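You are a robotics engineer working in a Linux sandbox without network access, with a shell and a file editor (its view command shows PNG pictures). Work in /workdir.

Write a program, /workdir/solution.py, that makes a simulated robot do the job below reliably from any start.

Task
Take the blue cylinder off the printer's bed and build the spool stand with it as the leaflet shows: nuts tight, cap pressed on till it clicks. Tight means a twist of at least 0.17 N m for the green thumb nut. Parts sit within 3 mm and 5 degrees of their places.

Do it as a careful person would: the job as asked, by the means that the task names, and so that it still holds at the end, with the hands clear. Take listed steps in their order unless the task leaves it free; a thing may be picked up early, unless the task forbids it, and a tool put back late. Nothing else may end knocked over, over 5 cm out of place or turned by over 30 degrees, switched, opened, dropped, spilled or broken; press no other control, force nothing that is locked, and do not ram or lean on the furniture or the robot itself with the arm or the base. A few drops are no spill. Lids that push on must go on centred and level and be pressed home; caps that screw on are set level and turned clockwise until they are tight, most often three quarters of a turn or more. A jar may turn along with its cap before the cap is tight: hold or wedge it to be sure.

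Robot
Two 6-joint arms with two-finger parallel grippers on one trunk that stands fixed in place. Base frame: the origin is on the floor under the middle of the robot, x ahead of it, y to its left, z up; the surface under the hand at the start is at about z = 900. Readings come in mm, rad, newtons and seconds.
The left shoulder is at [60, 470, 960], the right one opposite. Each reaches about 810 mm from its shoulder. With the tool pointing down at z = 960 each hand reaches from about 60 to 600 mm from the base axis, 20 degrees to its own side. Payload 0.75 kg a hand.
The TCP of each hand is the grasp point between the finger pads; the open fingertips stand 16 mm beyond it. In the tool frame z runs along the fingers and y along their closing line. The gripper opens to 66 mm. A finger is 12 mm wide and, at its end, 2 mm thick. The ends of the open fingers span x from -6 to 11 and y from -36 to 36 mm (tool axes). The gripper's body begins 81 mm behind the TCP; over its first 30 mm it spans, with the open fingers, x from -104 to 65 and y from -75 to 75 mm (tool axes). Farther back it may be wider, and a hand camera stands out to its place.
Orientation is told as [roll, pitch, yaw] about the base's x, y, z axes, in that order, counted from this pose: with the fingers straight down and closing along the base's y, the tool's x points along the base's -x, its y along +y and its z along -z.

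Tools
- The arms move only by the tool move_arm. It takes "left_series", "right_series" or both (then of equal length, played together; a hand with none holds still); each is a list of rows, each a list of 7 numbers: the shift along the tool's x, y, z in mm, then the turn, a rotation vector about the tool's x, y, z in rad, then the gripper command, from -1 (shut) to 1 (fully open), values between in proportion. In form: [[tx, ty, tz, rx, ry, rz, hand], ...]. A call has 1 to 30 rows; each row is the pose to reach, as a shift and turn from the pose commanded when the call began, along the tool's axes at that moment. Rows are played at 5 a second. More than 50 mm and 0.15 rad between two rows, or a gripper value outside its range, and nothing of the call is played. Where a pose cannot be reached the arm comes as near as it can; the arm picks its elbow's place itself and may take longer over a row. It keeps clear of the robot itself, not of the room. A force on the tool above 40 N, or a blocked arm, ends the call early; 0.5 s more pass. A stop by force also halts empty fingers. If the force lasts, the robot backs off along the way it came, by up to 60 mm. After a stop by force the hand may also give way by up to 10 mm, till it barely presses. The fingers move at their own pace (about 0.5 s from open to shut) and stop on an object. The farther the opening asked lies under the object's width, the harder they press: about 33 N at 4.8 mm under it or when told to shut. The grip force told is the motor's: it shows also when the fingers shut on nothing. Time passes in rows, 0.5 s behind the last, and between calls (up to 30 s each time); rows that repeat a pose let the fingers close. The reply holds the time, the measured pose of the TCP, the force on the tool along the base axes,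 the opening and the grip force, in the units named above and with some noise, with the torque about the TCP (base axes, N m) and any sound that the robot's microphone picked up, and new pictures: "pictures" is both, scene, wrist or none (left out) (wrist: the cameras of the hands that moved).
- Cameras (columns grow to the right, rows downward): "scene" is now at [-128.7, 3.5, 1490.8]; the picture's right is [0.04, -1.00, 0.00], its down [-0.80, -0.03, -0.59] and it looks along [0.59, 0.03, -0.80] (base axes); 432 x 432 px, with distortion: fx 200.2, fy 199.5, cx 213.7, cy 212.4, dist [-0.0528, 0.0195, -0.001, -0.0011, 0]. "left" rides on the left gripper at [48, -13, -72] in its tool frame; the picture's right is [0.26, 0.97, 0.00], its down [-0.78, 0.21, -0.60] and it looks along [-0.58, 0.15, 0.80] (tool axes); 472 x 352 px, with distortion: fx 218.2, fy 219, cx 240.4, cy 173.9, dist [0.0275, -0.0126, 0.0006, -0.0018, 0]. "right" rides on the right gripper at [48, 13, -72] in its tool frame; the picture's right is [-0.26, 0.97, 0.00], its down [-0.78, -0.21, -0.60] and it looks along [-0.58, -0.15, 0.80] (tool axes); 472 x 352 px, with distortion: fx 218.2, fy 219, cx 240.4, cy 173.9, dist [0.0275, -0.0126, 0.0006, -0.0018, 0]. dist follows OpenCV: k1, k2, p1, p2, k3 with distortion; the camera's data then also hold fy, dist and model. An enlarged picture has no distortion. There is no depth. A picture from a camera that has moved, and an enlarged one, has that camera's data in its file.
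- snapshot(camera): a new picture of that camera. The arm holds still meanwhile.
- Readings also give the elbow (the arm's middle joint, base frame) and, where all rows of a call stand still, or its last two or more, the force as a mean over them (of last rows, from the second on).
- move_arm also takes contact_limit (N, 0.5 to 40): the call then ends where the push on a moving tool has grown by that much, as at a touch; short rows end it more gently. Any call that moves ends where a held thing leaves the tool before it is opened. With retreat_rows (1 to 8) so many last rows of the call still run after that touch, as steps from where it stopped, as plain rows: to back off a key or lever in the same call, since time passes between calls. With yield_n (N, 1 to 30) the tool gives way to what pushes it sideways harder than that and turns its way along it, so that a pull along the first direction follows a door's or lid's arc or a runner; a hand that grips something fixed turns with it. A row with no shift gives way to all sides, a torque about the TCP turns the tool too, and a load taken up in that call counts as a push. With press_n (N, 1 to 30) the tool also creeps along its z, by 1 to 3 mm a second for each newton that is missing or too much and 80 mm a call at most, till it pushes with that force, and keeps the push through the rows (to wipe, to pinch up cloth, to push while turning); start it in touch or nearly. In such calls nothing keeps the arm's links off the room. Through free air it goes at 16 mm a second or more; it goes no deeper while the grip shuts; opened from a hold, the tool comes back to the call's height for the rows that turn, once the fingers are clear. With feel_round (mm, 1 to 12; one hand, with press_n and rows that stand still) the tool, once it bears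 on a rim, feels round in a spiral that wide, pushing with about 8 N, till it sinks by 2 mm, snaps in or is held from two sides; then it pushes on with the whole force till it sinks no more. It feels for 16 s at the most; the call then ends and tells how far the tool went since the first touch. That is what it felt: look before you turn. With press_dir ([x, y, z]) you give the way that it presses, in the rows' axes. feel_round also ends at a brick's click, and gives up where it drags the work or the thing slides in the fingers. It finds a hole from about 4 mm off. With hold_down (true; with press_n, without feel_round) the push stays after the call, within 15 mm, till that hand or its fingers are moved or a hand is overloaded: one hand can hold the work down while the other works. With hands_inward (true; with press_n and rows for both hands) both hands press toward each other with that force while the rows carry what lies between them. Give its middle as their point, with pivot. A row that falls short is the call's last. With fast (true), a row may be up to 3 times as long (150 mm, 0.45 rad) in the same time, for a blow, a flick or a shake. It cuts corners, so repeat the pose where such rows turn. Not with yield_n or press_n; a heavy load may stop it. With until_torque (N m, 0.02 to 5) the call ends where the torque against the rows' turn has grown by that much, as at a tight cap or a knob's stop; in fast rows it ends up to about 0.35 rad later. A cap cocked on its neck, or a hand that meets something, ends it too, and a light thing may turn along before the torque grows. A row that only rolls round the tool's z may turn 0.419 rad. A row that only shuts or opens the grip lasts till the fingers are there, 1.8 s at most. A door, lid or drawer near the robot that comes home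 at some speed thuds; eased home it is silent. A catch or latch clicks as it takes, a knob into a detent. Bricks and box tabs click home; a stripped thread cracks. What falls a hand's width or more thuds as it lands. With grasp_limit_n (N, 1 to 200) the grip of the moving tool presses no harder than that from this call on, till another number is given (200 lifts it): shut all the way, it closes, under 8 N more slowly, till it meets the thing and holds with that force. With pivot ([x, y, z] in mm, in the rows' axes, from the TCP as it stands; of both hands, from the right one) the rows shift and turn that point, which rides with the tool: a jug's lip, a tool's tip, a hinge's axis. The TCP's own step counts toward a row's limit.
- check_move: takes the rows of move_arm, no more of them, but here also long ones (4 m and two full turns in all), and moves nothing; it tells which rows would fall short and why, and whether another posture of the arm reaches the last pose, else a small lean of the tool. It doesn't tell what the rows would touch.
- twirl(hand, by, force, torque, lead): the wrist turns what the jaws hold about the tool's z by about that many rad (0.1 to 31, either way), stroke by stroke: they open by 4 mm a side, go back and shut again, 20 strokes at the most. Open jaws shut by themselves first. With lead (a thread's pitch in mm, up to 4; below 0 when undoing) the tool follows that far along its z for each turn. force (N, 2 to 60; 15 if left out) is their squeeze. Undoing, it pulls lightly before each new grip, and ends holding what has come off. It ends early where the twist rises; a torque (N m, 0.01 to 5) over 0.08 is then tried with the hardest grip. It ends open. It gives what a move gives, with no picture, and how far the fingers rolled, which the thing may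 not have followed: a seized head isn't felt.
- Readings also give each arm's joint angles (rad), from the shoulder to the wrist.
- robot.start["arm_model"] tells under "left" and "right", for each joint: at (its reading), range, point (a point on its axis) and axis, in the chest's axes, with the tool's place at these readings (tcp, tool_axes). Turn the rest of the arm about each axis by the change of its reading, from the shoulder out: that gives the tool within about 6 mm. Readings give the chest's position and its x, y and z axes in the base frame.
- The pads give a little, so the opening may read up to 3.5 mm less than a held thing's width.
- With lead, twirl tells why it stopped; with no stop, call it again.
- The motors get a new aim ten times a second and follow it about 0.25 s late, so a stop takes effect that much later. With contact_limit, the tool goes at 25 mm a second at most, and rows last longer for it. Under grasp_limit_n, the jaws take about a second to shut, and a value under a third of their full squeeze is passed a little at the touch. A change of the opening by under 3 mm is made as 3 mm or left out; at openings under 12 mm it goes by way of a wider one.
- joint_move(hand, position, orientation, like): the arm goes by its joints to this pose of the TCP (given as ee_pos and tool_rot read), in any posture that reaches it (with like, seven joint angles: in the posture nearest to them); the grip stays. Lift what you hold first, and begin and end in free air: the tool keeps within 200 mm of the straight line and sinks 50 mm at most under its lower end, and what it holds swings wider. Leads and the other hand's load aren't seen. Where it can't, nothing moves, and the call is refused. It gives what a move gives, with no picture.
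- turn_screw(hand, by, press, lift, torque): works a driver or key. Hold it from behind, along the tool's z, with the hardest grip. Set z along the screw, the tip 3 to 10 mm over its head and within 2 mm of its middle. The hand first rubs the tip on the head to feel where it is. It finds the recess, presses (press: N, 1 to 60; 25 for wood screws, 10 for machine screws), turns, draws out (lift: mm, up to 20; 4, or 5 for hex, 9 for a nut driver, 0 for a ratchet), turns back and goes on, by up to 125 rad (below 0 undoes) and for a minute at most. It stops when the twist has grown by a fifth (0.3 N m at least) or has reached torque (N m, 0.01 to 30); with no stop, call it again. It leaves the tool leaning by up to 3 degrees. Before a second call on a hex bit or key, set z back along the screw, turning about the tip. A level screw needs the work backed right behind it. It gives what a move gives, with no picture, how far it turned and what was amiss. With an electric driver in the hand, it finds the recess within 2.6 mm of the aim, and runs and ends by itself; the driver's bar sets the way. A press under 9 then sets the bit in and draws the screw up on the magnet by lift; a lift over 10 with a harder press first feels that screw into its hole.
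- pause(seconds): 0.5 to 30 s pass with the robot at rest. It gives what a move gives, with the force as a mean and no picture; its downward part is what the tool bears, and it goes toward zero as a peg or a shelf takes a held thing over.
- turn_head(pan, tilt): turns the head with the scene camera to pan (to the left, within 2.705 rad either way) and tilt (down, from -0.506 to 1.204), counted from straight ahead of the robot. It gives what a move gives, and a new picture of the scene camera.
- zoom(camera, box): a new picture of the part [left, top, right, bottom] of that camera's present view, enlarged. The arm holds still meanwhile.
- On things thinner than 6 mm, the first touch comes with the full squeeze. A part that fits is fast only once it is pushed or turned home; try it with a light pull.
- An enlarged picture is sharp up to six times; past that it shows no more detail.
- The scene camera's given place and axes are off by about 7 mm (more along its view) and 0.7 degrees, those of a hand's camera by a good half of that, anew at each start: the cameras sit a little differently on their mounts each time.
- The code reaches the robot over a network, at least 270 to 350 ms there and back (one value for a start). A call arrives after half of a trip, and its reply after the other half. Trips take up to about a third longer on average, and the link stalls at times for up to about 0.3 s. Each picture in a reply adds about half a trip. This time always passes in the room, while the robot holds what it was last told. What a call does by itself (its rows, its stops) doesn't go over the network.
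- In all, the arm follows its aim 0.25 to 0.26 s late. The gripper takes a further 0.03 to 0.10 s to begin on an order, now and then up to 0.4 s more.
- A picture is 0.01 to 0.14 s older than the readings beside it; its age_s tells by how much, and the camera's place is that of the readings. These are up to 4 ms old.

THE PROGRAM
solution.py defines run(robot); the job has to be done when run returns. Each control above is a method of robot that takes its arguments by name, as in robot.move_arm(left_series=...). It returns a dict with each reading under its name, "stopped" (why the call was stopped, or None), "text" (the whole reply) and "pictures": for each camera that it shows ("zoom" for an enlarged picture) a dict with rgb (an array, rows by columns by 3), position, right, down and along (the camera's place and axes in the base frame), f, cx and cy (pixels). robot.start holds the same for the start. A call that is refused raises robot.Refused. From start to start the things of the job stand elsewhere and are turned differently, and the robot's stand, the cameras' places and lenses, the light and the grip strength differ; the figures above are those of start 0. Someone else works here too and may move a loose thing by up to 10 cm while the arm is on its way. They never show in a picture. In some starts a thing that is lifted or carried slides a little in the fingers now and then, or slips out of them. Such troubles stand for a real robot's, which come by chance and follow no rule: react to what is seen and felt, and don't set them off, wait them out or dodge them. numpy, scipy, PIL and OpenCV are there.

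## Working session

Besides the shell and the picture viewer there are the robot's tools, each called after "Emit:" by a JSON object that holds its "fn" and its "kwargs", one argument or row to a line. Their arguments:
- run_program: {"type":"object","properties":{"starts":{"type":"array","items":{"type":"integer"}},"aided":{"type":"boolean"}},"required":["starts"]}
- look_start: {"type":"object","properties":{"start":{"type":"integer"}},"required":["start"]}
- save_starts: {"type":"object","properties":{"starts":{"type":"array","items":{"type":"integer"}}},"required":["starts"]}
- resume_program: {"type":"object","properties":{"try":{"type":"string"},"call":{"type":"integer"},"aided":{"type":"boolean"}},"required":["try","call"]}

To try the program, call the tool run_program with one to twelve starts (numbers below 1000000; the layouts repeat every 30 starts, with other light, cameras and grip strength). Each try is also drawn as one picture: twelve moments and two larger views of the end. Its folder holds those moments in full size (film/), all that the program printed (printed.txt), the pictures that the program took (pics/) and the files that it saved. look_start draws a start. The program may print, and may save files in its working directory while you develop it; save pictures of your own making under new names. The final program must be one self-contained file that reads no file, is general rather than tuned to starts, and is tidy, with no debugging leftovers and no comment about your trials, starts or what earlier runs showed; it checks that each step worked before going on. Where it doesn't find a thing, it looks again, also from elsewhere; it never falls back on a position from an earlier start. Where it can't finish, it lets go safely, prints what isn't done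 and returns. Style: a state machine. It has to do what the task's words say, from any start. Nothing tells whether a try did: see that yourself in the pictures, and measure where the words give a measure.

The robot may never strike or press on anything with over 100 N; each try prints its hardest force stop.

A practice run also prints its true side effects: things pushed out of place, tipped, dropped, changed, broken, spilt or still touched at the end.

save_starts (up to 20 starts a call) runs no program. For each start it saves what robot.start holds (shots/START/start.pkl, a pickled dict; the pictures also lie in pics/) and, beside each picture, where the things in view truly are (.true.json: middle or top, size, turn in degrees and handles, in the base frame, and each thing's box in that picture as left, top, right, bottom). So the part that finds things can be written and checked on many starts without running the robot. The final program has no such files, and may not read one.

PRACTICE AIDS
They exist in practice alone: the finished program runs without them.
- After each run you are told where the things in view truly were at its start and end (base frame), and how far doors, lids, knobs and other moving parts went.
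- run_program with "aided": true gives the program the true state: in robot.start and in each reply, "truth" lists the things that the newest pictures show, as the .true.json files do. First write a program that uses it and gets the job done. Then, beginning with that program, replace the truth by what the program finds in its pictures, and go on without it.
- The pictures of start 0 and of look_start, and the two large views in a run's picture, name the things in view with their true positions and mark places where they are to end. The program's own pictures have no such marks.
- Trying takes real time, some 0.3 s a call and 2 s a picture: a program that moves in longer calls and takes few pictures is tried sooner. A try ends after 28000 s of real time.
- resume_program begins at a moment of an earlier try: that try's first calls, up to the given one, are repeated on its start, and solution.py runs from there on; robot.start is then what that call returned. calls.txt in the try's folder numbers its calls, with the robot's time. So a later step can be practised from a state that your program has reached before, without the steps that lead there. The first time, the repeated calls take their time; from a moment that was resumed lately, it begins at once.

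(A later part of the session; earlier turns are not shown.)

```bash
cd /workdir && cat src/30_vision.py
```

```text
# ---------------------------------------------------------------- pictures

COLOURED = 24


class View:
    """One picture, split into channels that each bring out a kind of part."""

    def __init__(self, camera, picture, balls=np.zeros((0, 4)), wedges=()):
        self.camera, self.rgb = camera, picture["rgb"]
        self.size = np.array(self.rgb.shape[1::-1])
        self.focal = np.array([picture["f"], picture.get("fy", picture["f"])])
        self.centre = np.array([picture["cx"], picture["cy"]])
        self.distortion = picture.get("dist", np.zeros(5))
        self.balls, self.wedges = balls, wedges
        image = cv2.GaussianBlur(self.rgb.astype(np.float32), (0, 0), 0.7)
        pale = image[(image.min(2) > 0.62 * image.max(2)) & (image.min(2) > 50) & (image.max(2) < 245)]
        if len(pale) > 500:
            image /= np.median(pale / pale.mean(1, keepdims=True), axis=0)
        red, green, blue = image.transpose(2, 0, 1)
        self.channels = {"grey": (red + green + blue) / 3, "red": red - green, "blue": blue - red,
                         "green": green - (red + blue) / 2}

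    def pixels(self, points):
        """Where points, given in the camera's frame, lie in the picture."""
        depth = np.maximum(points[..., 2], 1.0)
        x, y = points[..., 0] / depth, points[..., 1] / depth
        k1, k2, p1, p2 = self.distortion[:4]
        square = np.minimum(x * x + y * y, 3)
        bulge = 1 + k1 * square + k2 * square ** 2 + 2 * np.clip(p1 * y + p2 * x, -0.02, 0.02)
        return np.stack([x * bulge + p2 * square, y * bulge + p1 * square], -1) * self.focal + self.centre

    def shows(self, pixels):
        return ((pixels > 3) & (pixels < self.size - 4)).all(-1)

    def sees(self, points):
        """Which points lie in the picture with none of the robot's balls and wedges in front of them."""
        free = self.shows(self.pixels(points)) & (points[:, 2] > 15)
        shares = np.clip(points @ self.balls[:, :3].T / length(points)[:, None] ** 2, 0, 1)
        free &= (length(shares[..., None] * points[:, None] - self.balls[:, :3]) > self.balls[:, 3]).all(1)
        for faces in self.wedges:
            rates = points @ faces[:, :3].T + 1e-9
            shares = faces[:, 3] / rates
            free &= np.where(rates < 0, shares, 0).max(1) >= np.where(rates > 0, shares, 1).min(1).clip(max=1)
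        return free

    def slopes(self, pose, points):
        """How the pixels of a body's points move with each part of its twist."""
        here = self.pixels(carry(pose, points))
        return np.stack([self.pixels(carry(pose @ from_twist(step), points)) - here
                         for step in np.eye(6) * 1e-4], -1) / 1e-4


def sample(image, pixels):
    return cv2.remap(image, pixels.astype(np.float32), None, cv2.INTER_LINEAR, borderMode=cv2.BORDER_REPLICATE)


class Outline:
    """The edges of a shape that a view should show, with the shape at a pose in the camera's frame."""

    SIGHT_STEPS = np.r_[np.arange(1.5, 16, 1.0), np.arange(16, 170, 2.5)][:, None]

    def __init__(self, view, shape, pose, others):
        eye = inverse(pose)[:3, 3]
        rows = [np.c_[points, np.broadcast_to(along, points.shape), np.broadcast_to(out, points.shape),
                      np.full(len(points), step)]
                for solid in shape.solids for points, along, out, step in solid.outline(eye)]
        rows = np.vstack(rows + [np.zeros((0, 10))])
        self.whole = len(rows)
        rows = rows[view.sees(carry(pose, rows[:, :3]))]
        sight = (eye - rows[:, :3]) / length(eye - rows[:, :3])[:, None]
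        rays = (rows[:, :3] + 0.3 * (rows[:, 6:9] + UP * (rows[:, 8:9] >= 0)))[:, None] \
            + sight[:, None] * np.minimum(self.SIGHT_STEPS, length(eye - rows[:, :3])[:, None, None])
        free = np.ones(len(rows), bool)
        for other, where in [(shape, pose)] + others:
            local = carry(inverse(where) @ pose, rays)
            for solid in other.solids:
                free &= ~solid.holds(local).any(1)
        rows = rows[free]
        self.points, self.steps = rows[:, :3], rows[:, 9]
        self.pixels = view.pixels(carry(pose, self.points))
        along, out = (view.pixels(carry(pose, self.points + 0.1 * rows[:, k:k + 3])) - self.pixels for k in (3, 6))
        self.along = along / np.maximum(length(along), 1e-9)[:, None]
        across = self.along[:, ::-1] * (-1, 1)
        self.across = across * np.sign((across * out).sum(1))[:, None]

    def signed(self, slopes):
        return np.where(self.steps[:, None] == 0, abs(slopes), slopes * self.steps[:, None])

    def best_shift(self, image, spread):
        """The shift in the picture, within about this covariance, that puts most of it on edges."""
        reach = min(3 * np.sqrt(np.linalg.eigvalsh(spread)[1]), 120)
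        stride = max(1.5, reach / 30)
        line = np.arange(-np.ceil(reach / stride), np.ceil(reach / stride) + 1) * stride
        shifts = np.stack(np.meshgrid(line, line), -1).reshape(-1, 2)
        image = cv2.GaussianBlur(image, (0, 0), stride * 0.6)
        ahead, behind = (sample(image, (self.pixels + s * self.across)[:, None] + shifts) for s in (stride, -stride))
        score = np.sqrt(np.clip(self.signed(ahead - behind), 0, 50)).mean(0)
        score *= 1 - 0.015 * (shifts @ np.linalg.inv(spread) * shifts).sum(1)
        return shifts[score.argmax()]

    def nearest_edges(self, view, channel, pixels, reach, grain):
        """For each point the pixel of the edge across it, whether there is one, and its strength."""
        offsets = np.arange(-reach - 1, reach + 1.01, 0.5)

        def steps(image, span):
            ahead, behind = (sum(sample(image, (pixels + k * self.along)[:, None]
                                        + self.across[:, None] * (offsets + shift)[:, None]) for k in (-1, 0, 1))
                             for shift in (span, -span))
            return (ahead - behind) / 3

        slopes = self.signed(steps(view.channels[channel], 0.5))
        if channel == "grey":
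            slopes -= self.signed(steps(view.channels[channel], 4)).clip(0) / 8
        else:
            hue = np.clip(self.signed(steps(view.channels[channel], 5 * grain)) / 25, 0, 1)
            slopes = hue * np.hypot(slopes.clip(0), steps(view.channels["grey"], 0.5))
        before, here, after = slopes[:, :-2], slopes[:, 1:-1], slopes[:, 2:]
        peaks = (here >= before) & (here > after) & (here > 2.2)
        score = peaks * np.sqrt(abs(here)) * np.exp(-0.5 * (offsets[1:-1] / reach) ** 2)
        best = np.arange(len(score)), score.argmax(1)
        fine = 0.25 * (before - after)[best] / np.minimum((before - 2 * here + after)[best], -1e-3)
        found = score[best] > 0
        return pixels + self.across * (found * (offsets[1:-1][best[1]] + fine))[:, None], found, here[best]


@dataclass
class Fit:
    """A shape's pose in the camera's frame, with what the picture alone says about it."""
    pose: np.ndarray
    quality: float = 0.0
    share: float = 0.0
    contrast: float = 0.0
    information: np.ndarray = None
    pull: np.ndarray = None

    def good(self, bar=0.6):
        return self.quality > bar and self.contrast > 4.5


def fit_shape(view, shape, guess, spread, others=()):
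    """Moves a shape from a guess with this covariance until its outline lies on the picture's edges."""
    image, pose, firmness = view.channels[shape.channel], guess, np.linalg.inv(spread)
    outline = Outline(view, shape, pose, list(others))
    if len(outline.points) < 12:
        return Fit(pose)
    middle = outline.points.mean(0, keepdims=True) * (UP if shape.round else 1)
    scale = view.focal[0] / length(carry(pose, middle))[0]
    slopes = view.slopes(pose, middle)[0]
    blur = slopes @ spread @ slopes.T + np.eye(2)
    if np.trace(blur) > 8:
        pose = pose @ from_twist(spread @ slopes.T @ np.linalg.solve(blur, outline.best_shift(image, blur)))
    grain = np.hypot(0.3, 0.12 * scale)
    reaches = [36, 30, 24, 20] * int(np.trace(blur) > (25 * grain) ** 2) + [16, 10, 6, 4]
    for stage, reach in enumerate(np.ceil(np.array(reaches) * grain)):
        if stage % 2 == 0:
            outline = Outline(view, shape, pose, list(others))
        if len(outline.points) < 12:
            return Fit(pose)
        edges, found, strength = outline.nearest_edges(
            view, shape.channel, view.pixels(carry(pose, outline.points)), reach, grain)
        slopes = np.einsum("nk,nkj->nj", outline.across, view.slopes(pose, outline.points))
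        slopes[:, 5] *= not shape.round
        for _ in range(5):
            misses = ((edges - view.pixels(carry(pose, outline.points))) * outline.across).sum(1)
            weights = found / (1 + (3 * misses / reach) ** 2) ** 2 * min(0.3, 16 / len(found)) / grain ** 2
            information, pull = slopes.T @ (slopes * weights[:, None]), slopes.T @ (weights * misses)
            step = np.linalg.solve(information + firmness, pull + firmness @ to_twist(inverse(pose) @ guess))
            pose = pose @ from_twist(step)
    on_edge = found & (abs(misses) < 2.6 * grain)
    contrast = float(np.median(strength[on_edge])) if on_edge.any() else 0.0
    return Fit(pose, on_edge.mean(), len(found) / outline.whole, contrast, information, pull - information @ step)


def candidates(view, camera, shape, level, region, count):
    """Upright poses on a level, within a region (low and high corner), where a shape's marks show best."""
    to_camera, image = inverse(camera), view.channels[shape.channel]
    pad = int(max(abs(points[:, :2]).max() for points in shape.marks)) + 1
    low, size = np.array(region[0], int), (np.array(region[1]) - region[0]).astype(int)
    grid = np.stack(np.meshgrid(*(np.arange(-pad, n + pad) for n in size), indexing="ij"), -1) + low
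    flat = (grid @ to_camera[:3, :2].T + to_camera[:3, 3]).astype(np.float32)
    layers = {}

    def shade(point):
        x, y, z = np.round(point + (pad, pad, level)).astype(int)
        if z not in layers:
            pixels = view.pixels(flat + to_camera[:3, 2] * z)
            layers[z] = np.where(view.shows(pixels), sample(image, pixels), np.nan)
        return layers[z][x:x + size[0], y:y + size[1]]

    score = sum(np.nan_to_num(np.tanh((shade(a) - shade(b)) / 35)) for a, b in zip(*shape.marks)) / len(shape.marks[0])
    for _ in range(count):
        x, y = np.unravel_index(score.argmax(), score.shape)
        if score[x, y] < 0.2:
            return
        score[max(x - 15, 0):x + 16, max(y - 15, 0):y + 16] = 0
        yield best_heading(view, camera, shape, frame((*(low + (x, y)), level)))


def fallen_candidates(view, camera, shape, level, region):
    """For each way in which a shape can lie, the poses within a region that best cover a patch of its colour."""
    _, labels, sizes, middles = cv2.connectedComponentsWithStats(np.uint8(view.channels[shape.channel] > COLOURED))
    patches = [label for label in np.argsort(-sizes[:, 4])[:10] if label and sizes[label, 4] > 60]

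    def under(pixel, height):
        ray = camera[:3, :3] @ np.r_[(pixel - view.centre) / view.focal, 1]
        return (camera[:3, 3] + ray * (level + height - camera[2, 3]) / min(ray[2], -1e-3))[:2]

    for label, tilt in itertools.product(patches, shape.tilts):
        rest, patch, found = shape.lying(tilt), labels == label, []
        height = carry(rest, shape.middle)[2]
        place = under(middles[label], height)
        if (place < region[0]).any() or (place > region[1]).any():
            continue
        for heading in [0] if shape.round and tilt % np.pi == 0 else np.radians(np.arange(0, 360, 10)):
            pose = frame((*place, level)) @ turned(z=heading) @ rest
            pose[:2, 3] += place - under(np.argwhere(cover(view, shape, inverse(camera) @ pose).T).mean(0), height)
            mask = cover(view, shape, inverse(camera) @ pose)
            found.append(((mask & patch).sum() / (mask | patch).sum(), pose))
        yield from (pose for k, (score, pose) in enumerate(found)
                    if score >= max(0.45, found[k - 1][0], found[(k + 1) % len(found)][0]))


def cover(view, shape, pose):
    """The pixels that a shape covers at this pose in the camera's frame."""
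    mask = np.zeros(view.rgb.shape[:2], np.uint8)
    for solid in shape.bulk:
        corners = view.pixels(carry(pose, solid.skin())).clip(0, view.size - 1)
        cv2.fillConvexPoly(mask, cv2.convexHull(np.int32(corners.round())), 1)
    return mask > 0


def best_heading(view, camera, shape, pose):
    """The pose, turned by up to a right angle so that the shape's heading marks show best."""
    if not shape.heading_marks:
        return pose
    poses = [pose @ turned(z=heading) for heading in np.radians(np.arange(-90, 90, 3))]
    strong, weak = (sample(view.channels[shape.channel],
                           np.array([view.pixels(carry(inverse(camera) @ pose, points)) for pose in poses]))
                    for points in shape.heading_marks)
    return poses[np.tanh((strong - weak) / 60).sum(1).argmax()]


def rib_angle(view, pose):
    """How the ribs of a nut at this pose in the camera's frame are turned, up to a whole rib."""
    out, eye = circle(1, 0, 360), inverse(pose)[:3, 3]
    facing, wave = (out[:, :2] @ eye[:2] / length(eye[:2]) - 0.5).clip(0), 0
    for height in (7, 9, 11):
        points = carry(pose, 12.1 * out + height * UP)
        weights = facing * view.sees(points) + 1e-9
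        shades = np.log(sample(view.channels["grey"], view.pixels(points)[None])[0] + 5)
        wave += np.fft.rfft((shades - np.average(shades, weights=weights)) * weights)[RIB_COUNT]
    return -np.angle(wave) / RIB_COUNT
```

```bash
cd /workdir && cat src/40_belief.py src/65_scout.py
```

```text
# ---------------------------------------------------------------- what is where

RESTING = np.array([8, 8, 0.2, 0.002, 0.002, 0.08])
ASTRAY = np.array([8, 8, 2.5, 0.07, 0.07, 0.3])
JOINT_ERROR = (0.02, 0.008, 0.012, 0.05, 0.05, 0.06)
WOBBLE = np.array([0.4, 0.4, 0.5, 0.003, 0.003, 0.003])
FIT_FLOOR = np.diag(np.square([0.1, 0.1, 0.1, 0.002, 0.002, 0.002]))


class Belief:
    """A Kalman filter over a tree of poses: hands, cameras and things, and the joints' zero errors."""

    def __init__(self):
        self.parent, self.local, self.slot = {}, {}, {}
        self.spread = np.zeros((0, 0))
        self.read = {}
        self.zero = {side: np.zeros(6) for side in SIDES}
        for side in SIDES:
            self.reset(side + " joints", JOINT_ERROR)
            self.put(side, None, np.eye(4), WOBBLE)
            self.put(side + " camera", side, camera_mount(side), (3, 3, 4, 0.006, 0.006, 0.006))

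    def reset(self, name, sigma):
        if name not in self.slot:
            self.slot[name] = slice(len(self.spread), len(self.spread) + 6)
            self.spread = np.pad(self.spread, (0, 6))
        self.spread[self.slot[name]] = self.spread[:, self.slot[name]] = 0
        self.loosen(name, sigma)

    def loosen(self, name, sigma):
        """Adds doubt about a pose; that of a thing is given in level axes, however the thing lies."""
        axes = np.kron(np.eye(2), self.pose(name)[:3, :3]) if name in self.things() else np.eye(6)
        self.spread[self.slot[name], self.slot[name]] += axes.T @ np.diag(np.square(sigma)) @ axes

    def put(self, name, parent, local, sigma):
        self.parent[name], self.local[name] = parent, local
        self.reset(name, sigma)

    def forget(self, name):
        self.parent.pop(name, None)
        self.local.pop(name, None)

    def things(self):
        return [name for name in self.local if kind_of(name) in SHAPES]

    def joints(self, side):
        return self.read[side] + self.zero[side]

    def arm_moved(self, side, reading):
        """Takes a new reading of the joints; what was known of the hand's wobble fades with the way."""
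        keep = np.exp(-length(reading - self.read.get(side, reading)) / 0.5)
        self.read[side] = reading
        self.local[side] = blend(np.eye(4), self.local[side], keep)
        self.spread[self.slot[side]] *= keep
        self.spread[:, self.slot[side]] *= keep
        self.loosen(side, WOBBLE * np.sqrt(1 - keep ** 2))

    def pose(self, name):
        if name is None:
            return np.eye(4)
        above = tool_at(name, self.joints(name)) if name in SIDES else self.pose(self.parent[name])
        return above @ self.local[name]

    def place(self, name):
        return self.pose(name)[:3, 3]

    def sensitivity(self, name):
        if name is None:
            return np.zeros((6, len(self.spread)))
        rows = self.sensitivity(self.parent[name])
        rows[:, self.slot[name]] = adjoint(self.pose(name))
        if name in SIDES:
            rows[:, self.slot[name + " joints"]] = joint_twists(name, self.joints(name))
        return rows

    def relative(self, name, other):
        """A pose in another's frame, and how its twist depends on the filter's errors."""
        pose = self.pose(name)
        slopes = adjoint(inverse(pose)) @ (self.sensitivity(name) - self.sensitivity(other))
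        return inverse(self.pose(other)) @ pose, slopes

    def attach(self, name, parent):
        self.local[name], slopes = self.relative(name, parent)
        self.parent[name] = parent
        change = np.eye(len(self.spread))
        change[self.slot[name]] = slopes
        self.spread = change @ self.spread @ change.T

    def correct(self, slopes, misses, noise, gate=np.inf):
        """The Kalman update; it is left out where the misses are beyond the gate."""
        weight = np.linalg.inv(slopes @ self.spread @ slopes.T + noise)
        if misses @ weight @ misses > gate:
            return False
        gain = self.spread @ slopes.T @ weight
        change = gain @ misses
        self.spread = self.spread - gain @ slopes @ self.spread
        self.spread = (self.spread + self.spread.T) / 2
        for name in self.local:
            self.local[name] = self.local[name] @ from_twist(change[self.slot[name]])
        for side in SIDES:
            self.zero[side] += change[self.slot[side + " joints"]]
        return True

    def others_in(self, view, name, place):
        """The known things that may stand between a view's camera and a place."""
        camera = self.pose(view.camera)
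        way = np.linspace(place, camera[:3, 3], 30)
        return [(shape_of(other), inverse(camera) @ self.pose(other)) for other in self.things()
                if other != name and self.distance(other, way).min() < 95]

    def distance(self, name, points):
        local = carry(inverse(self.pose(name)), points)
        return np.min([solid.distance(local) for solid in shape_of(name).bulk], axis=0)

    def match(self, view, name):
        guess, slopes = self.relative(name, view.camera)
        spread = 2 * slopes @ self.spread @ slopes.T + 9 * FIT_FLOOR
        return fit_shape(view, shape_of(name), guess, spread, self.others_in(view, name, self.place(name)))

    def accept(self, view, name, fit):
        """Learns from a fit, if it is a good one and agrees with what is known."""
        on_stud = kind_of(name) == "nut" and self.parent[name] == "base"
        if not fit.good(0.42 if on_stud else 0.6):
            return False
        guess, slopes = self.relative(name, view.camera)
        values, vectors = np.linalg.eigh(fit.information)
        vectors, roots = vectors[:, values > 1e-4].T, np.sqrt(values[values > 1e-4])
        whiten = roots[:, None] * vectors
        misses = whiten @ to_twist(inverse(guess) @ fit.pose) + vectors @ fit.pull / roots
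        return self.correct(whiten @ slopes, misses, np.eye(len(roots)) + whiten @ FIT_FLOOR @ whiten.T, gate=40)

    def see(self, views, name, doubt=None):
        """How many views show a thing where it is expected or, if more of them agree on that, within a wider doubt."""
        doubter = copy.deepcopy(self)
        seen = sum(self.accept(view, name, self.match(view, name)) for view in views)
        if seen < len(views) and doubt is not None:
            doubter.loosen(name, doubt)
            if (agreeing := doubter.see(views, name)) > seen:
                vars(self).update(vars(doubter))
                return agreeing
        return seen

    def pin(self, name, guide, seat, sigma):
        """Learns that a thing sits upright in a seat that is known from its guide."""
        pose, slopes = self.pose(name), self.relative(name, guide)[1]
        misses = to_twist(inverse(pose) @ frame(seat[:3, 3]) @ turned(z=bearing_of(pose[:, 0])))
        self.correct(slopes[:5], misses[:5], np.diag(np.square(sigma)))

    def taken(self, view, name, pose):
        """Whether another known thing fills the place of a pose, or one of the same kind is in line with it."""
        eye, middle = self.place(view.camera), carry(pose, shape_of(name).middle)
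        sight = (middle - eye) / length(middle - eye)
        return any(self.distance(other, middle) < 0 or kind_of(other) == kind_of(name)
                   and length(np.cross(carry(self.pose(other), shape_of(name).middle) - eye, sight)) < 16
                   for other in self.things() if other != name and other != "printer")

    def onto_base(self, view, pose):
        """A pose on the bench, moved up along the line of sight where that puts it on the base's plate."""
        sight = self.place(view.camera) - pose[:3, 3]
        higher = frame(sight * PLATE_TOP / sight[2]) @ pose
        on_plate = "base" in self.local and self.distance("base", (*higher[:2, 3], TABLE_Z + PLATE_TOP / 2)) < 0
        return higher if on_plate else pose

    def discover(self, views, name, region, level=TABLE_Z, astray=False):
        """Whether a thing is found standing in a region or, if it has gone astray, lying there in any way."""
        self.forget(name)
        shape, sigma, found = shape_of(name), ASTRAY if astray else RESTING, []
        for view in views:
            camera = self.pose(view.camera)
            poses = list(candidates(view, camera, shape, level, region, 4))
            if astray:
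                poses += fallen_candidates(view, camera, shape, level, region)
                poses = [self.onto_base(view, pose) for pose in poses]
            for pose in poses:
                if not self.taken(view, name, pose):
                    self.put(name, None, pose, sigma * (0.3, 0.3, 1, 1, 1, 0.3))
                    fit = fit_shape(view, shape, inverse(camera) @ pose,
                                    self.spread[self.slot[name], self.slot[name]] + 100 * FIT_FLOOR,
                                    self.others_in(view, name, pose[:3, 3]))
                    if fit.good() and fit.share > 0.4:
                        found.append((fit.quality * (fit.share * min(fit.contrast, 15)) ** 0.3, view, pose, fit))
        for _, view, pose, fit in sorted(found, key=lambda entry: -entry[0]):
            self.put(name, None, pose, sigma * (4, 4, 1, 1, 1, 4))
            if self.accept(view, name, fit):
                return True
        self.forget(name)
        return False


# ---------------------------------------------------------------- finding things

@dataclass
class Area:
    """A region on a level, and the discs (x, y, z, radius) that pictures of it have to take in."""
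    region: tuple
    level: float
    tiles: tuple

    @property
    def quarters(self):
        return sorted(((x + i * radius / 2.5, y + j * radius / 2.5, z, radius * 0.62)
                       for x, y, z, radius in self.tiles for i in (-1, 1) for j in (-1, 1)), key=lambda tile: tile[1])


BENCH = Area(((200, -580), (700, 480)), TABLE_Z, ((430, 280, 920, 215), (430, -50, 900, 215), (430, -380, 900, 215)))
GANTRY = Area(((600, -600), (850, -50)), TABLE_Z, ((700, -350, 1280, 330),))
BED = Area(((620, -600), (920, -50)), TABLE_Z + BED_HEIGHT, ((750, -320, 1060, 250),))
CORNER = Area(((220, 150), (450, 650)), TABLE_Z, (BENCH.tiles[0], (330, 450, 980, 215)))
AREAS = {"leaflet": [CORNER], "printer": [GANTRY], "cylinder": [BED, BENCH]}
NUDGED = np.array([2, 2, 0.05, 0.001, 0.001, 0.03])
SHOVED = np.array([40, 40, 0.05, 0.001, 0.001, 0.15])


class Scout:
    """Finds things: first in wide pictures from the head, then in closer ones, then from the hands."""

    def __init__(self, rig):
        self.rig, self.belief = rig, rig.belief

    def tile(self, camera, tile):
        return self.rig.view(camera, circle(tile[3], 0, 8) + tile[:3])

    def clear_view(self):
        for arm in self.rig.arms.values():
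            arm.rest()

    def glance(self, names):
        """Looks for things that stand as they were laid out."""
        views = {}
        for name in names:
            area = AREAS.get(name, [BENCH])[0]
            views.update({tile: self.tile(SCENE, tile) for tile in area.tiles if tile not in views})
            self.belief.discover([views[tile] for tile in area.tiles], name, area.region, area.level)

    def ever_closer(self, areas):
        """Areas with views of them: the whole from the head, then the quarters, then those from the hands."""
        for area in areas:
            yield area, [self.tile(SCENE, tile) for tile in area.tiles]
        for area in areas:
            yield area, [self.tile(SCENE, tile) for tile in area.quarters]
        for area, tile in ((area, tile) for area in areas for tile in area.quarters):
            arm, other = (self.rig.arms[side] for side in (SIDES if tile[1] > 0 else SIDES[::-1]))
            other.rest()
            pose = Room(self.rig, arm.side).vantage(tile[:3], 0, 0.5 if tile[2] < 1000 else 1.2, 200)
            if pose is not None:
                arm.move(arm.solve(pose))
                yield area, [self.tile(arm.camera, tile)]

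    def find(self, name):
        self.clear_view()
        return any(self.spot(name, views, area.region, area.level)
                   for area, views in self.ever_closer(AREAS.get(name, [BENCH])))

    def spot(self, name, views, region, level):
        """Looks for a thing in these views; a part may lie in any way, which a close look then has to confirm."""
        views, astray = list(filter(None, views)), kind_of(name) in GRIPS
        if not self.belief.discover(views, name, region, level, astray):
            return False
        middle = carry(self.belief.pose(name), shape_of(name).middle)[:2]
        return not astray or self.belief.discover(self.rig.views(sorted({view.camera for view in views}), [name], 25),
                                                  name, (middle - 45, middle + 45), level, astray)

    def find_nearby(self, name, cameras):
        """Looks for a thing that has been pushed away from where it stood."""
        place = self.belief.place(name)
        views = list(filter(None, (self.tile(camera, (*place, 170)) for camera in cameras)))
        if name in self.belief.parent.values():
            self.belief.loosen(name, SHOVED)
            if not self.belief.see(views, "cylinder"):
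                return False
            camera = self.belief.pose(views[0].camera)
            self.belief.put(name, None, best_heading(views[0], camera, shape_of(name), self.belief.pose(name)), RESTING)
            return self.belief.see(views, name)
        level = BED.level if in_printer(raised(frame(place), 10)) else BENCH.level
        return self.spot(name, views, (place[:2] - 125, place[:2] + 125), level)

    def bare_spots(self, radius):
        """Places on the bench with nothing within a radius, those first that both arms reach best."""
        view, to_camera = self.tile(SCENE, (400, 0, TABLE_Z, 290)), inverse(self.belief.pose(SCENE))
        spots = np.array([(x, y, TABLE_Z) for x in range(300, 521, 20) for y in range(-240, 241, 20)])
        disc = np.vstack([circle(ring, 0, int(ring)) for ring in np.arange(radius, 5, -9)])
        pixels = view.pixels(carry(to_camera, spots[:, None] + disc))
        shades = sample(view.channels["grey"], pixels)
        spots = spots[(view.shows(pixels) & (abs(shades / np.median(shades) - 1) < 0.25)).all(1)]
        chosen = []
        for spot in sorted(spots, key=lambda spot: max(length(spot - SHOULDER[side]) for side in SIDES)):
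            if all(length(spot - other) > 70 for other in chosen) \
                    and all(self.belief.distance(name, spot) > radius for name in self.belief.things()):
                chosen.append(spot)
        return chosen
```

```bash
cd /workdir && cat src/60_plan.py
```

```text
# ---------------------------------------------------------------- planning

LIFT, PULL_IN = np.array([0, -1, 0, 0, 1, 0]), np.array([0, -0.65, 1, 0, -0.35, 0])
SWERVES = sorted(np.arange(-12, 13) * 0.15, key=abs)
LOW_LEANS = (0.4, 0.55, 0.7, 0.8, 0.88)
FINGER_COUNT = 2 * len(FINGER_BALLS)
TIPPED, AWKWARD = 0.2, 25.0
CHANCE = np.random.default_rng(0)


def pinch(height, lean, depth=9.0, x=0.0, skew=0.0):
    """The tool's pose in a part's frame, with the pads touching it so deep beyond the tool's centre."""
    return tool_pose((x, 0, height), skew, lean) @ frame(-UP * depth)


GRIPS = {
    "cylinder": [pinch(height, lean, 3) for height in (70, 80, 92, 106) for lean in (1.1, 1.3, 1.5, 1.6, 1.7)],
    "clamp": [pinch(23, lean, 6, -STUD_X, skew) for lean in (0.65, 0.78, 0.9, 1.0) for skew in (-0.2, 0, 0.2)],
    "nut": [pinch(12, lean) for lean in LOW_LEANS],
    "bearing": [pinch(12, lean) for lean in LOW_LEANS],
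    "platter": [pinch(38, lean, 4) for lean in (0.2, 0.4, 0.55, 0.7, 0.85, 1.0, 1.15)],
    "cap": [pinch(12, lean, 7) for lean in (0.2, 0.4, 0.55, 0.7, 0.8, 0.9)],
}
ALL_ROUND = [sign * lean for lean in (1.0, 1.15, ON_SIDE, 2.0, 2.45) for sign in (-1, 1)]
RIGHTING_GRIPS = {
    "clamp": [pinch(26, lean, 8, -STUD_X, skew) for lean in (-0.3, 0, 0.25, 0.45, 0.6) for skew in (-0.2, 0, 0.2)],
    "nut": [pinch(9 + 4.5 * np.cos(lean), lean) for lean in ALL_ROUND],
    "cap": [pinch(10.5 + 2 * np.cos(lean), lean, 7) for lean in ALL_ROUND],
}
WIDTH = {"cylinder": 30.0, "clamp": 18.4, "nut": 24.6, "bearing": 54.6, "platter": 50.0, "cap": 42.2}


def backed(pose, distance):
    return pose @ frame(-UP * distance)


class Room:
    """What one arm has to keep clear of: the things, and the other arm as it stands or in some postures."""

    def __init__(self, rig, side, ignore=(), load=None, postures=()):
        belief, other = rig.belief, rig.arms[OTHER[side]]
        self.arm, self.side, self.whim = rig.arms[side], side, rig.whim
        self.things = [(inverse(belief.pose(name)), shape_of(name)) for name in belief.things()
                       if name not in ignore and name != load]
        self.load = carry(belief.local[load], shape_of(load).skin) if load else np.zeros((0, 3))
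        postures = postures or [REST[other.side] if other.side in ignore else other.joints]
        self.other = np.vstack([body_balls(other.side, q, FULL_OPENING) for q in postures])

    def gap(self, q, opening):
        """The least distance of the arm and its load from things; the fingers may come near to the table."""
        balls = body_balls(self.side, q, opening)
        heights = balls[:, 2] - balls[:, 3] - TABLE_Z
        gap = min(40, 2 * heights[FINGER_COUNT:].min(), 10 * heights[:FINGER_COUNT].min(),
                  (cdist(balls[:, :3], self.other[:, :3]) - balls[:, 3:] - self.other[:, 3]).min() - 25)
        if len(self.load):
            balls = np.vstack([balls, np.pad(carry(tool_at(self.side, q), self.load), ((0, 0), (0, 1)))])
        for to_thing, shape in self.things:
            local = carry(to_thing, balls[:, :3])
            near = length(local) < length(shape.skin).max() + balls[:, 3] + gap
            if near.any():
                gap = min(gap, *((solid.distance(local[near]) - balls[near, 3]).min() for solid in shape.bulk))
        return gap

    def cost(self, pose, opening):
        """How awkward a pose of the tool is: near to things, to full stretch or to a straight wrist."""
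        q = joints_for(self.side, pose)
        if q is None or (q < JOINT_LOW).any() or (q > JOINT_HIGH).any() or abs(q[4]) < min(0.1 + abs(q[3]), 0.25):
            return np.inf
        gap = self.gap(q, opening)
        if gap < -6:
            return np.inf
        return (max(20 - gap, 0) / 7) ** 2 + (max(1 - q[2], 0) / 0.2) ** 2 + q[3] ** 2 + 0.1 * q[5] ** 2 \
            + 3 * max(0.35 - abs(q[4]), 0)

    def best(self, choices, opening):
        """Of several lists of poses, the cost and the index of the least awkward, give or take a whim."""
        least, best = np.inf, None
        for index, poses in enumerate(choices):
            total = self.whim * CHANCE.random()
            for pose in poses:
                total += self.cost(pose, opening)
                if total >= least:
                    break
            else:
                if len({joints_for(self.side, pose)[4] > 0 for pose in poses}) == 1:
                    least, best = total, index
        return least, best

    def route(self, end):
        """A path to these joint angles that is lifted, pulled in and bent aside as far as things demand."""
        start, opening = self.arm.joints, max(self.arm.grip, self.arm.opening)
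        wanted = min(25, self.gap(start, opening), self.gap(end, opening)) - 1
        least, best = 22, None
        for scatter in np.linspace(0, 0.5, 6):
            for route in self.detours(start, end, scatter):
                path, lack = self.arm.path(route), 0
                way = np.minimum(*(length((path - q) * (450, 450, 300, 150, 150, 80)) for q in (start, end)))
                if all((lack := max(lack, min(25, wanted + 0.15 * gone) - self.gap(q, opening))) < least
                       for q, gone in zip(path, way)):
                    least, best = lack, path
                if least <= 30 * scatter:
                    return best
        if best is None:
            raise Setback(f"the {self.side} arm finds no clear way")
        return best

    def detours(self, start, end, scatter):
        """Lists of corners by which the joints might go to an end, the shortest first."""
        near = length(tool_at(self.side, start)[:3, 3] - tool_at(self.side, end)[:3, 3]) < 120
        routes, aside = [[end]] if near else [], np.eye(6)[0] * np.sign(end[0] - start[0])
        for height, pull, first, last in itertools.product((1000, 1060, 1120, 1190), (0, 0.5, 1.2), *[(0, 0.25)] * 2):
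            corners = [start + first * aside, end - last * aside] + scatter * CHANCE.uniform(-1, 1, (2, 6))
            routes.append([self.lifted(q.clip(JOINT_LOW, JOINT_HIGH), height, pull) for q in corners] + [end])
        return sorted(routes, key=lambda route: length(np.diff([start] + route, axis=0)).sum())

    def vantage(self, place, swerve, lean, distance):
        """A pose from which the hand's camera faces a place, drawn back as far as the reach demands, or None."""
        heading = heading_to(self.side, place)
        pose = backed(tool_pose(place, heading + swerve, lean), distance)
        poses = (frame(-back * turned(z=heading)[:3, 0]) @ pose for back in range(0, 200, 20))
        return next((pose for pose in poses if self.cost(pose, FULL_OPENING) < 2.5), None)

    def lifted(self, q, height, pull):
        q = q + PULL_IN * np.clip(2.0 - q[2], 0, pull)
        while tool_at(self.side, q)[2, 3] < height and q[1] > -0.9:
            q = np.minimum(q + 0.03 * LIFT, JOINT_HIGH)
        return q


def headings(side, name, pose):
    """The ways in which a part may be taken to be turned about its own axis, for an arm to grip it."""
    place, tipped = frame(pose[:3, 3]), tilt_of(pose) > TIPPED
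    if kind_of(name) == "clamp":
        return [(pose if tipped else place @ turned(z=bearing_of(pose[:, 0]))) @ turned(z=turn) for turn in (0, np.pi)]
    if tipped:
        level = bearing_of(-pose[2]) if tilt_of(pose) < np.pi - 2 * TIPPED else 0
        return [pose @ turned(z=level + turn) for turn in np.linspace(0, 2 * np.pi, len(SWERVES))]
    return [place @ turned(z=heading_to(side, pose[:, 3]) + swerve) for swerve in SWERVES]


def grips(part, pose):
    return GRIPS[kind_of(part)] + (RIGHTING_GRIPS.get(kind_of(part), []) if tilt_of(pose) > TIPPED else [])


def jaw_room(part):
    return min(WIDTH[kind_of(part)] + 20, FULL_OPENING)


def way_in(grasp):
    return backed(grasp, 125 if in_printer(grasp) else 65)


def way_out(grasp):
    if not in_printer(grasp):
        return [raised(grasp, 35)]
    return [raised(grasp, 11), frame(15 * UP - 170 * grasp[:3, 2] * (1, 1, 0)) @ grasp]


def in_printer(grasp):
    return grasp[0, 3] > 600 and grasp[2, 3] > TABLE_Z + BED_HEIGHT


@dataclass(order=True)
class Plan:
    """How an arm goes at a part: with which grip, and from which of the part's headings."""
    cost: float = np.inf
    side: str = field(default=None, compare=False)
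    part: str = field(default=None, compare=False)
    grip: np.ndarray = field(default=None, compare=False)
    heading: int = field(default=0, compare=False)
    sweep: float = field(default=0.0, compare=False)
    spot: tuple = field(default=(0, 0, 0), compare=False)

    def tool(self, pose, turn=0.0):
        """The tool's pose with the part at this pose and turned on clockwise by so much."""
        return headings(self.side, self.part, pose @ frame(self.spot))[self.heading] @ turned(z=-turn) @ self.grip


def plan_transfer(rig, part, source, target, rise):
    """The best arm and grip for taking a part from one pose and lowering it from a rise onto another."""
    plans = [Plan()]
    for side in SIDES:
        room = Room(rig, side, ignore=[part, OTHER[side]])
        for grip in grips(part, source):
            grasps = [pose @ grip for pose in headings(side, part, source)]
            take, heading = room.best([(grasp, way_in(grasp), way_out(grasp)[-1]) for grasp in grasps], jaw_room(part))
            if take < min(plans).cost:
                ends = [pose @ grip for pose in headings(side, part, target)]
                put, _ = room.best([(end, raised(end, rise)) for end in ends], WIDTH[kind_of(part)] + 8)
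                plans.append(Plan(take + put, side, part, grip, heading))
    return min(plans)


def plan_stroke(rig, nut):
    """The best arm and grip for turning a nut, with the sweep that it has room for."""
    plans, pose, order = [Plan()], rig.belief.pose(nut), np.argsort(SWERVES)
    for side, lean in itertools.product(SIDES, LOW_LEANS + (0.97, 1.06, 1.15)):
        room, poses, grip = Room(rig, side, [nut, OTHER[side]]), headings(side, nut, pose), pinch(11, lean, x=2)
        costs = [room.cost(poses[k] @ grip, WIDTH["nut"] + 10) for k in order]
        for low, high in itertools.combinations(range(len(order)), 2):
            sweep = SWERVES[order[high]] - SWERVES[order[low]]
            plans.append(Plan(max(costs[low:high + 1]) + 8 / sweep, side, nut, grip, order[high], sweep))
    return min(plans)


def plan_press(rig, side, part, spots, ignore=(), postures=()):
    """The best way for an arm to press on one of these spots of a part with the edge of its shut fingertips."""
    plans, room = [Plan()], Room(rig, side, ignore, postures=postures)
    for spot, lean in itertools.product(spots, (0.25,) + LOW_LEANS):
        grip = tool_pose((0, 0, 0), 0, lean) @ frame((-6.5, 0, -FINGERTIP))
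        poses = [pose @ grip for pose in headings(side, part, rig.belief.pose(part) @ frame(spot))]
        cost, heading = room.best([(raised(pose, 9), raised(pose, 35)) for pose in poses[:13]], 0)
        plans.append(Plan(cost + 2 * lean, side, part, grip, heading, spot=spot))
    return min(plans)
```

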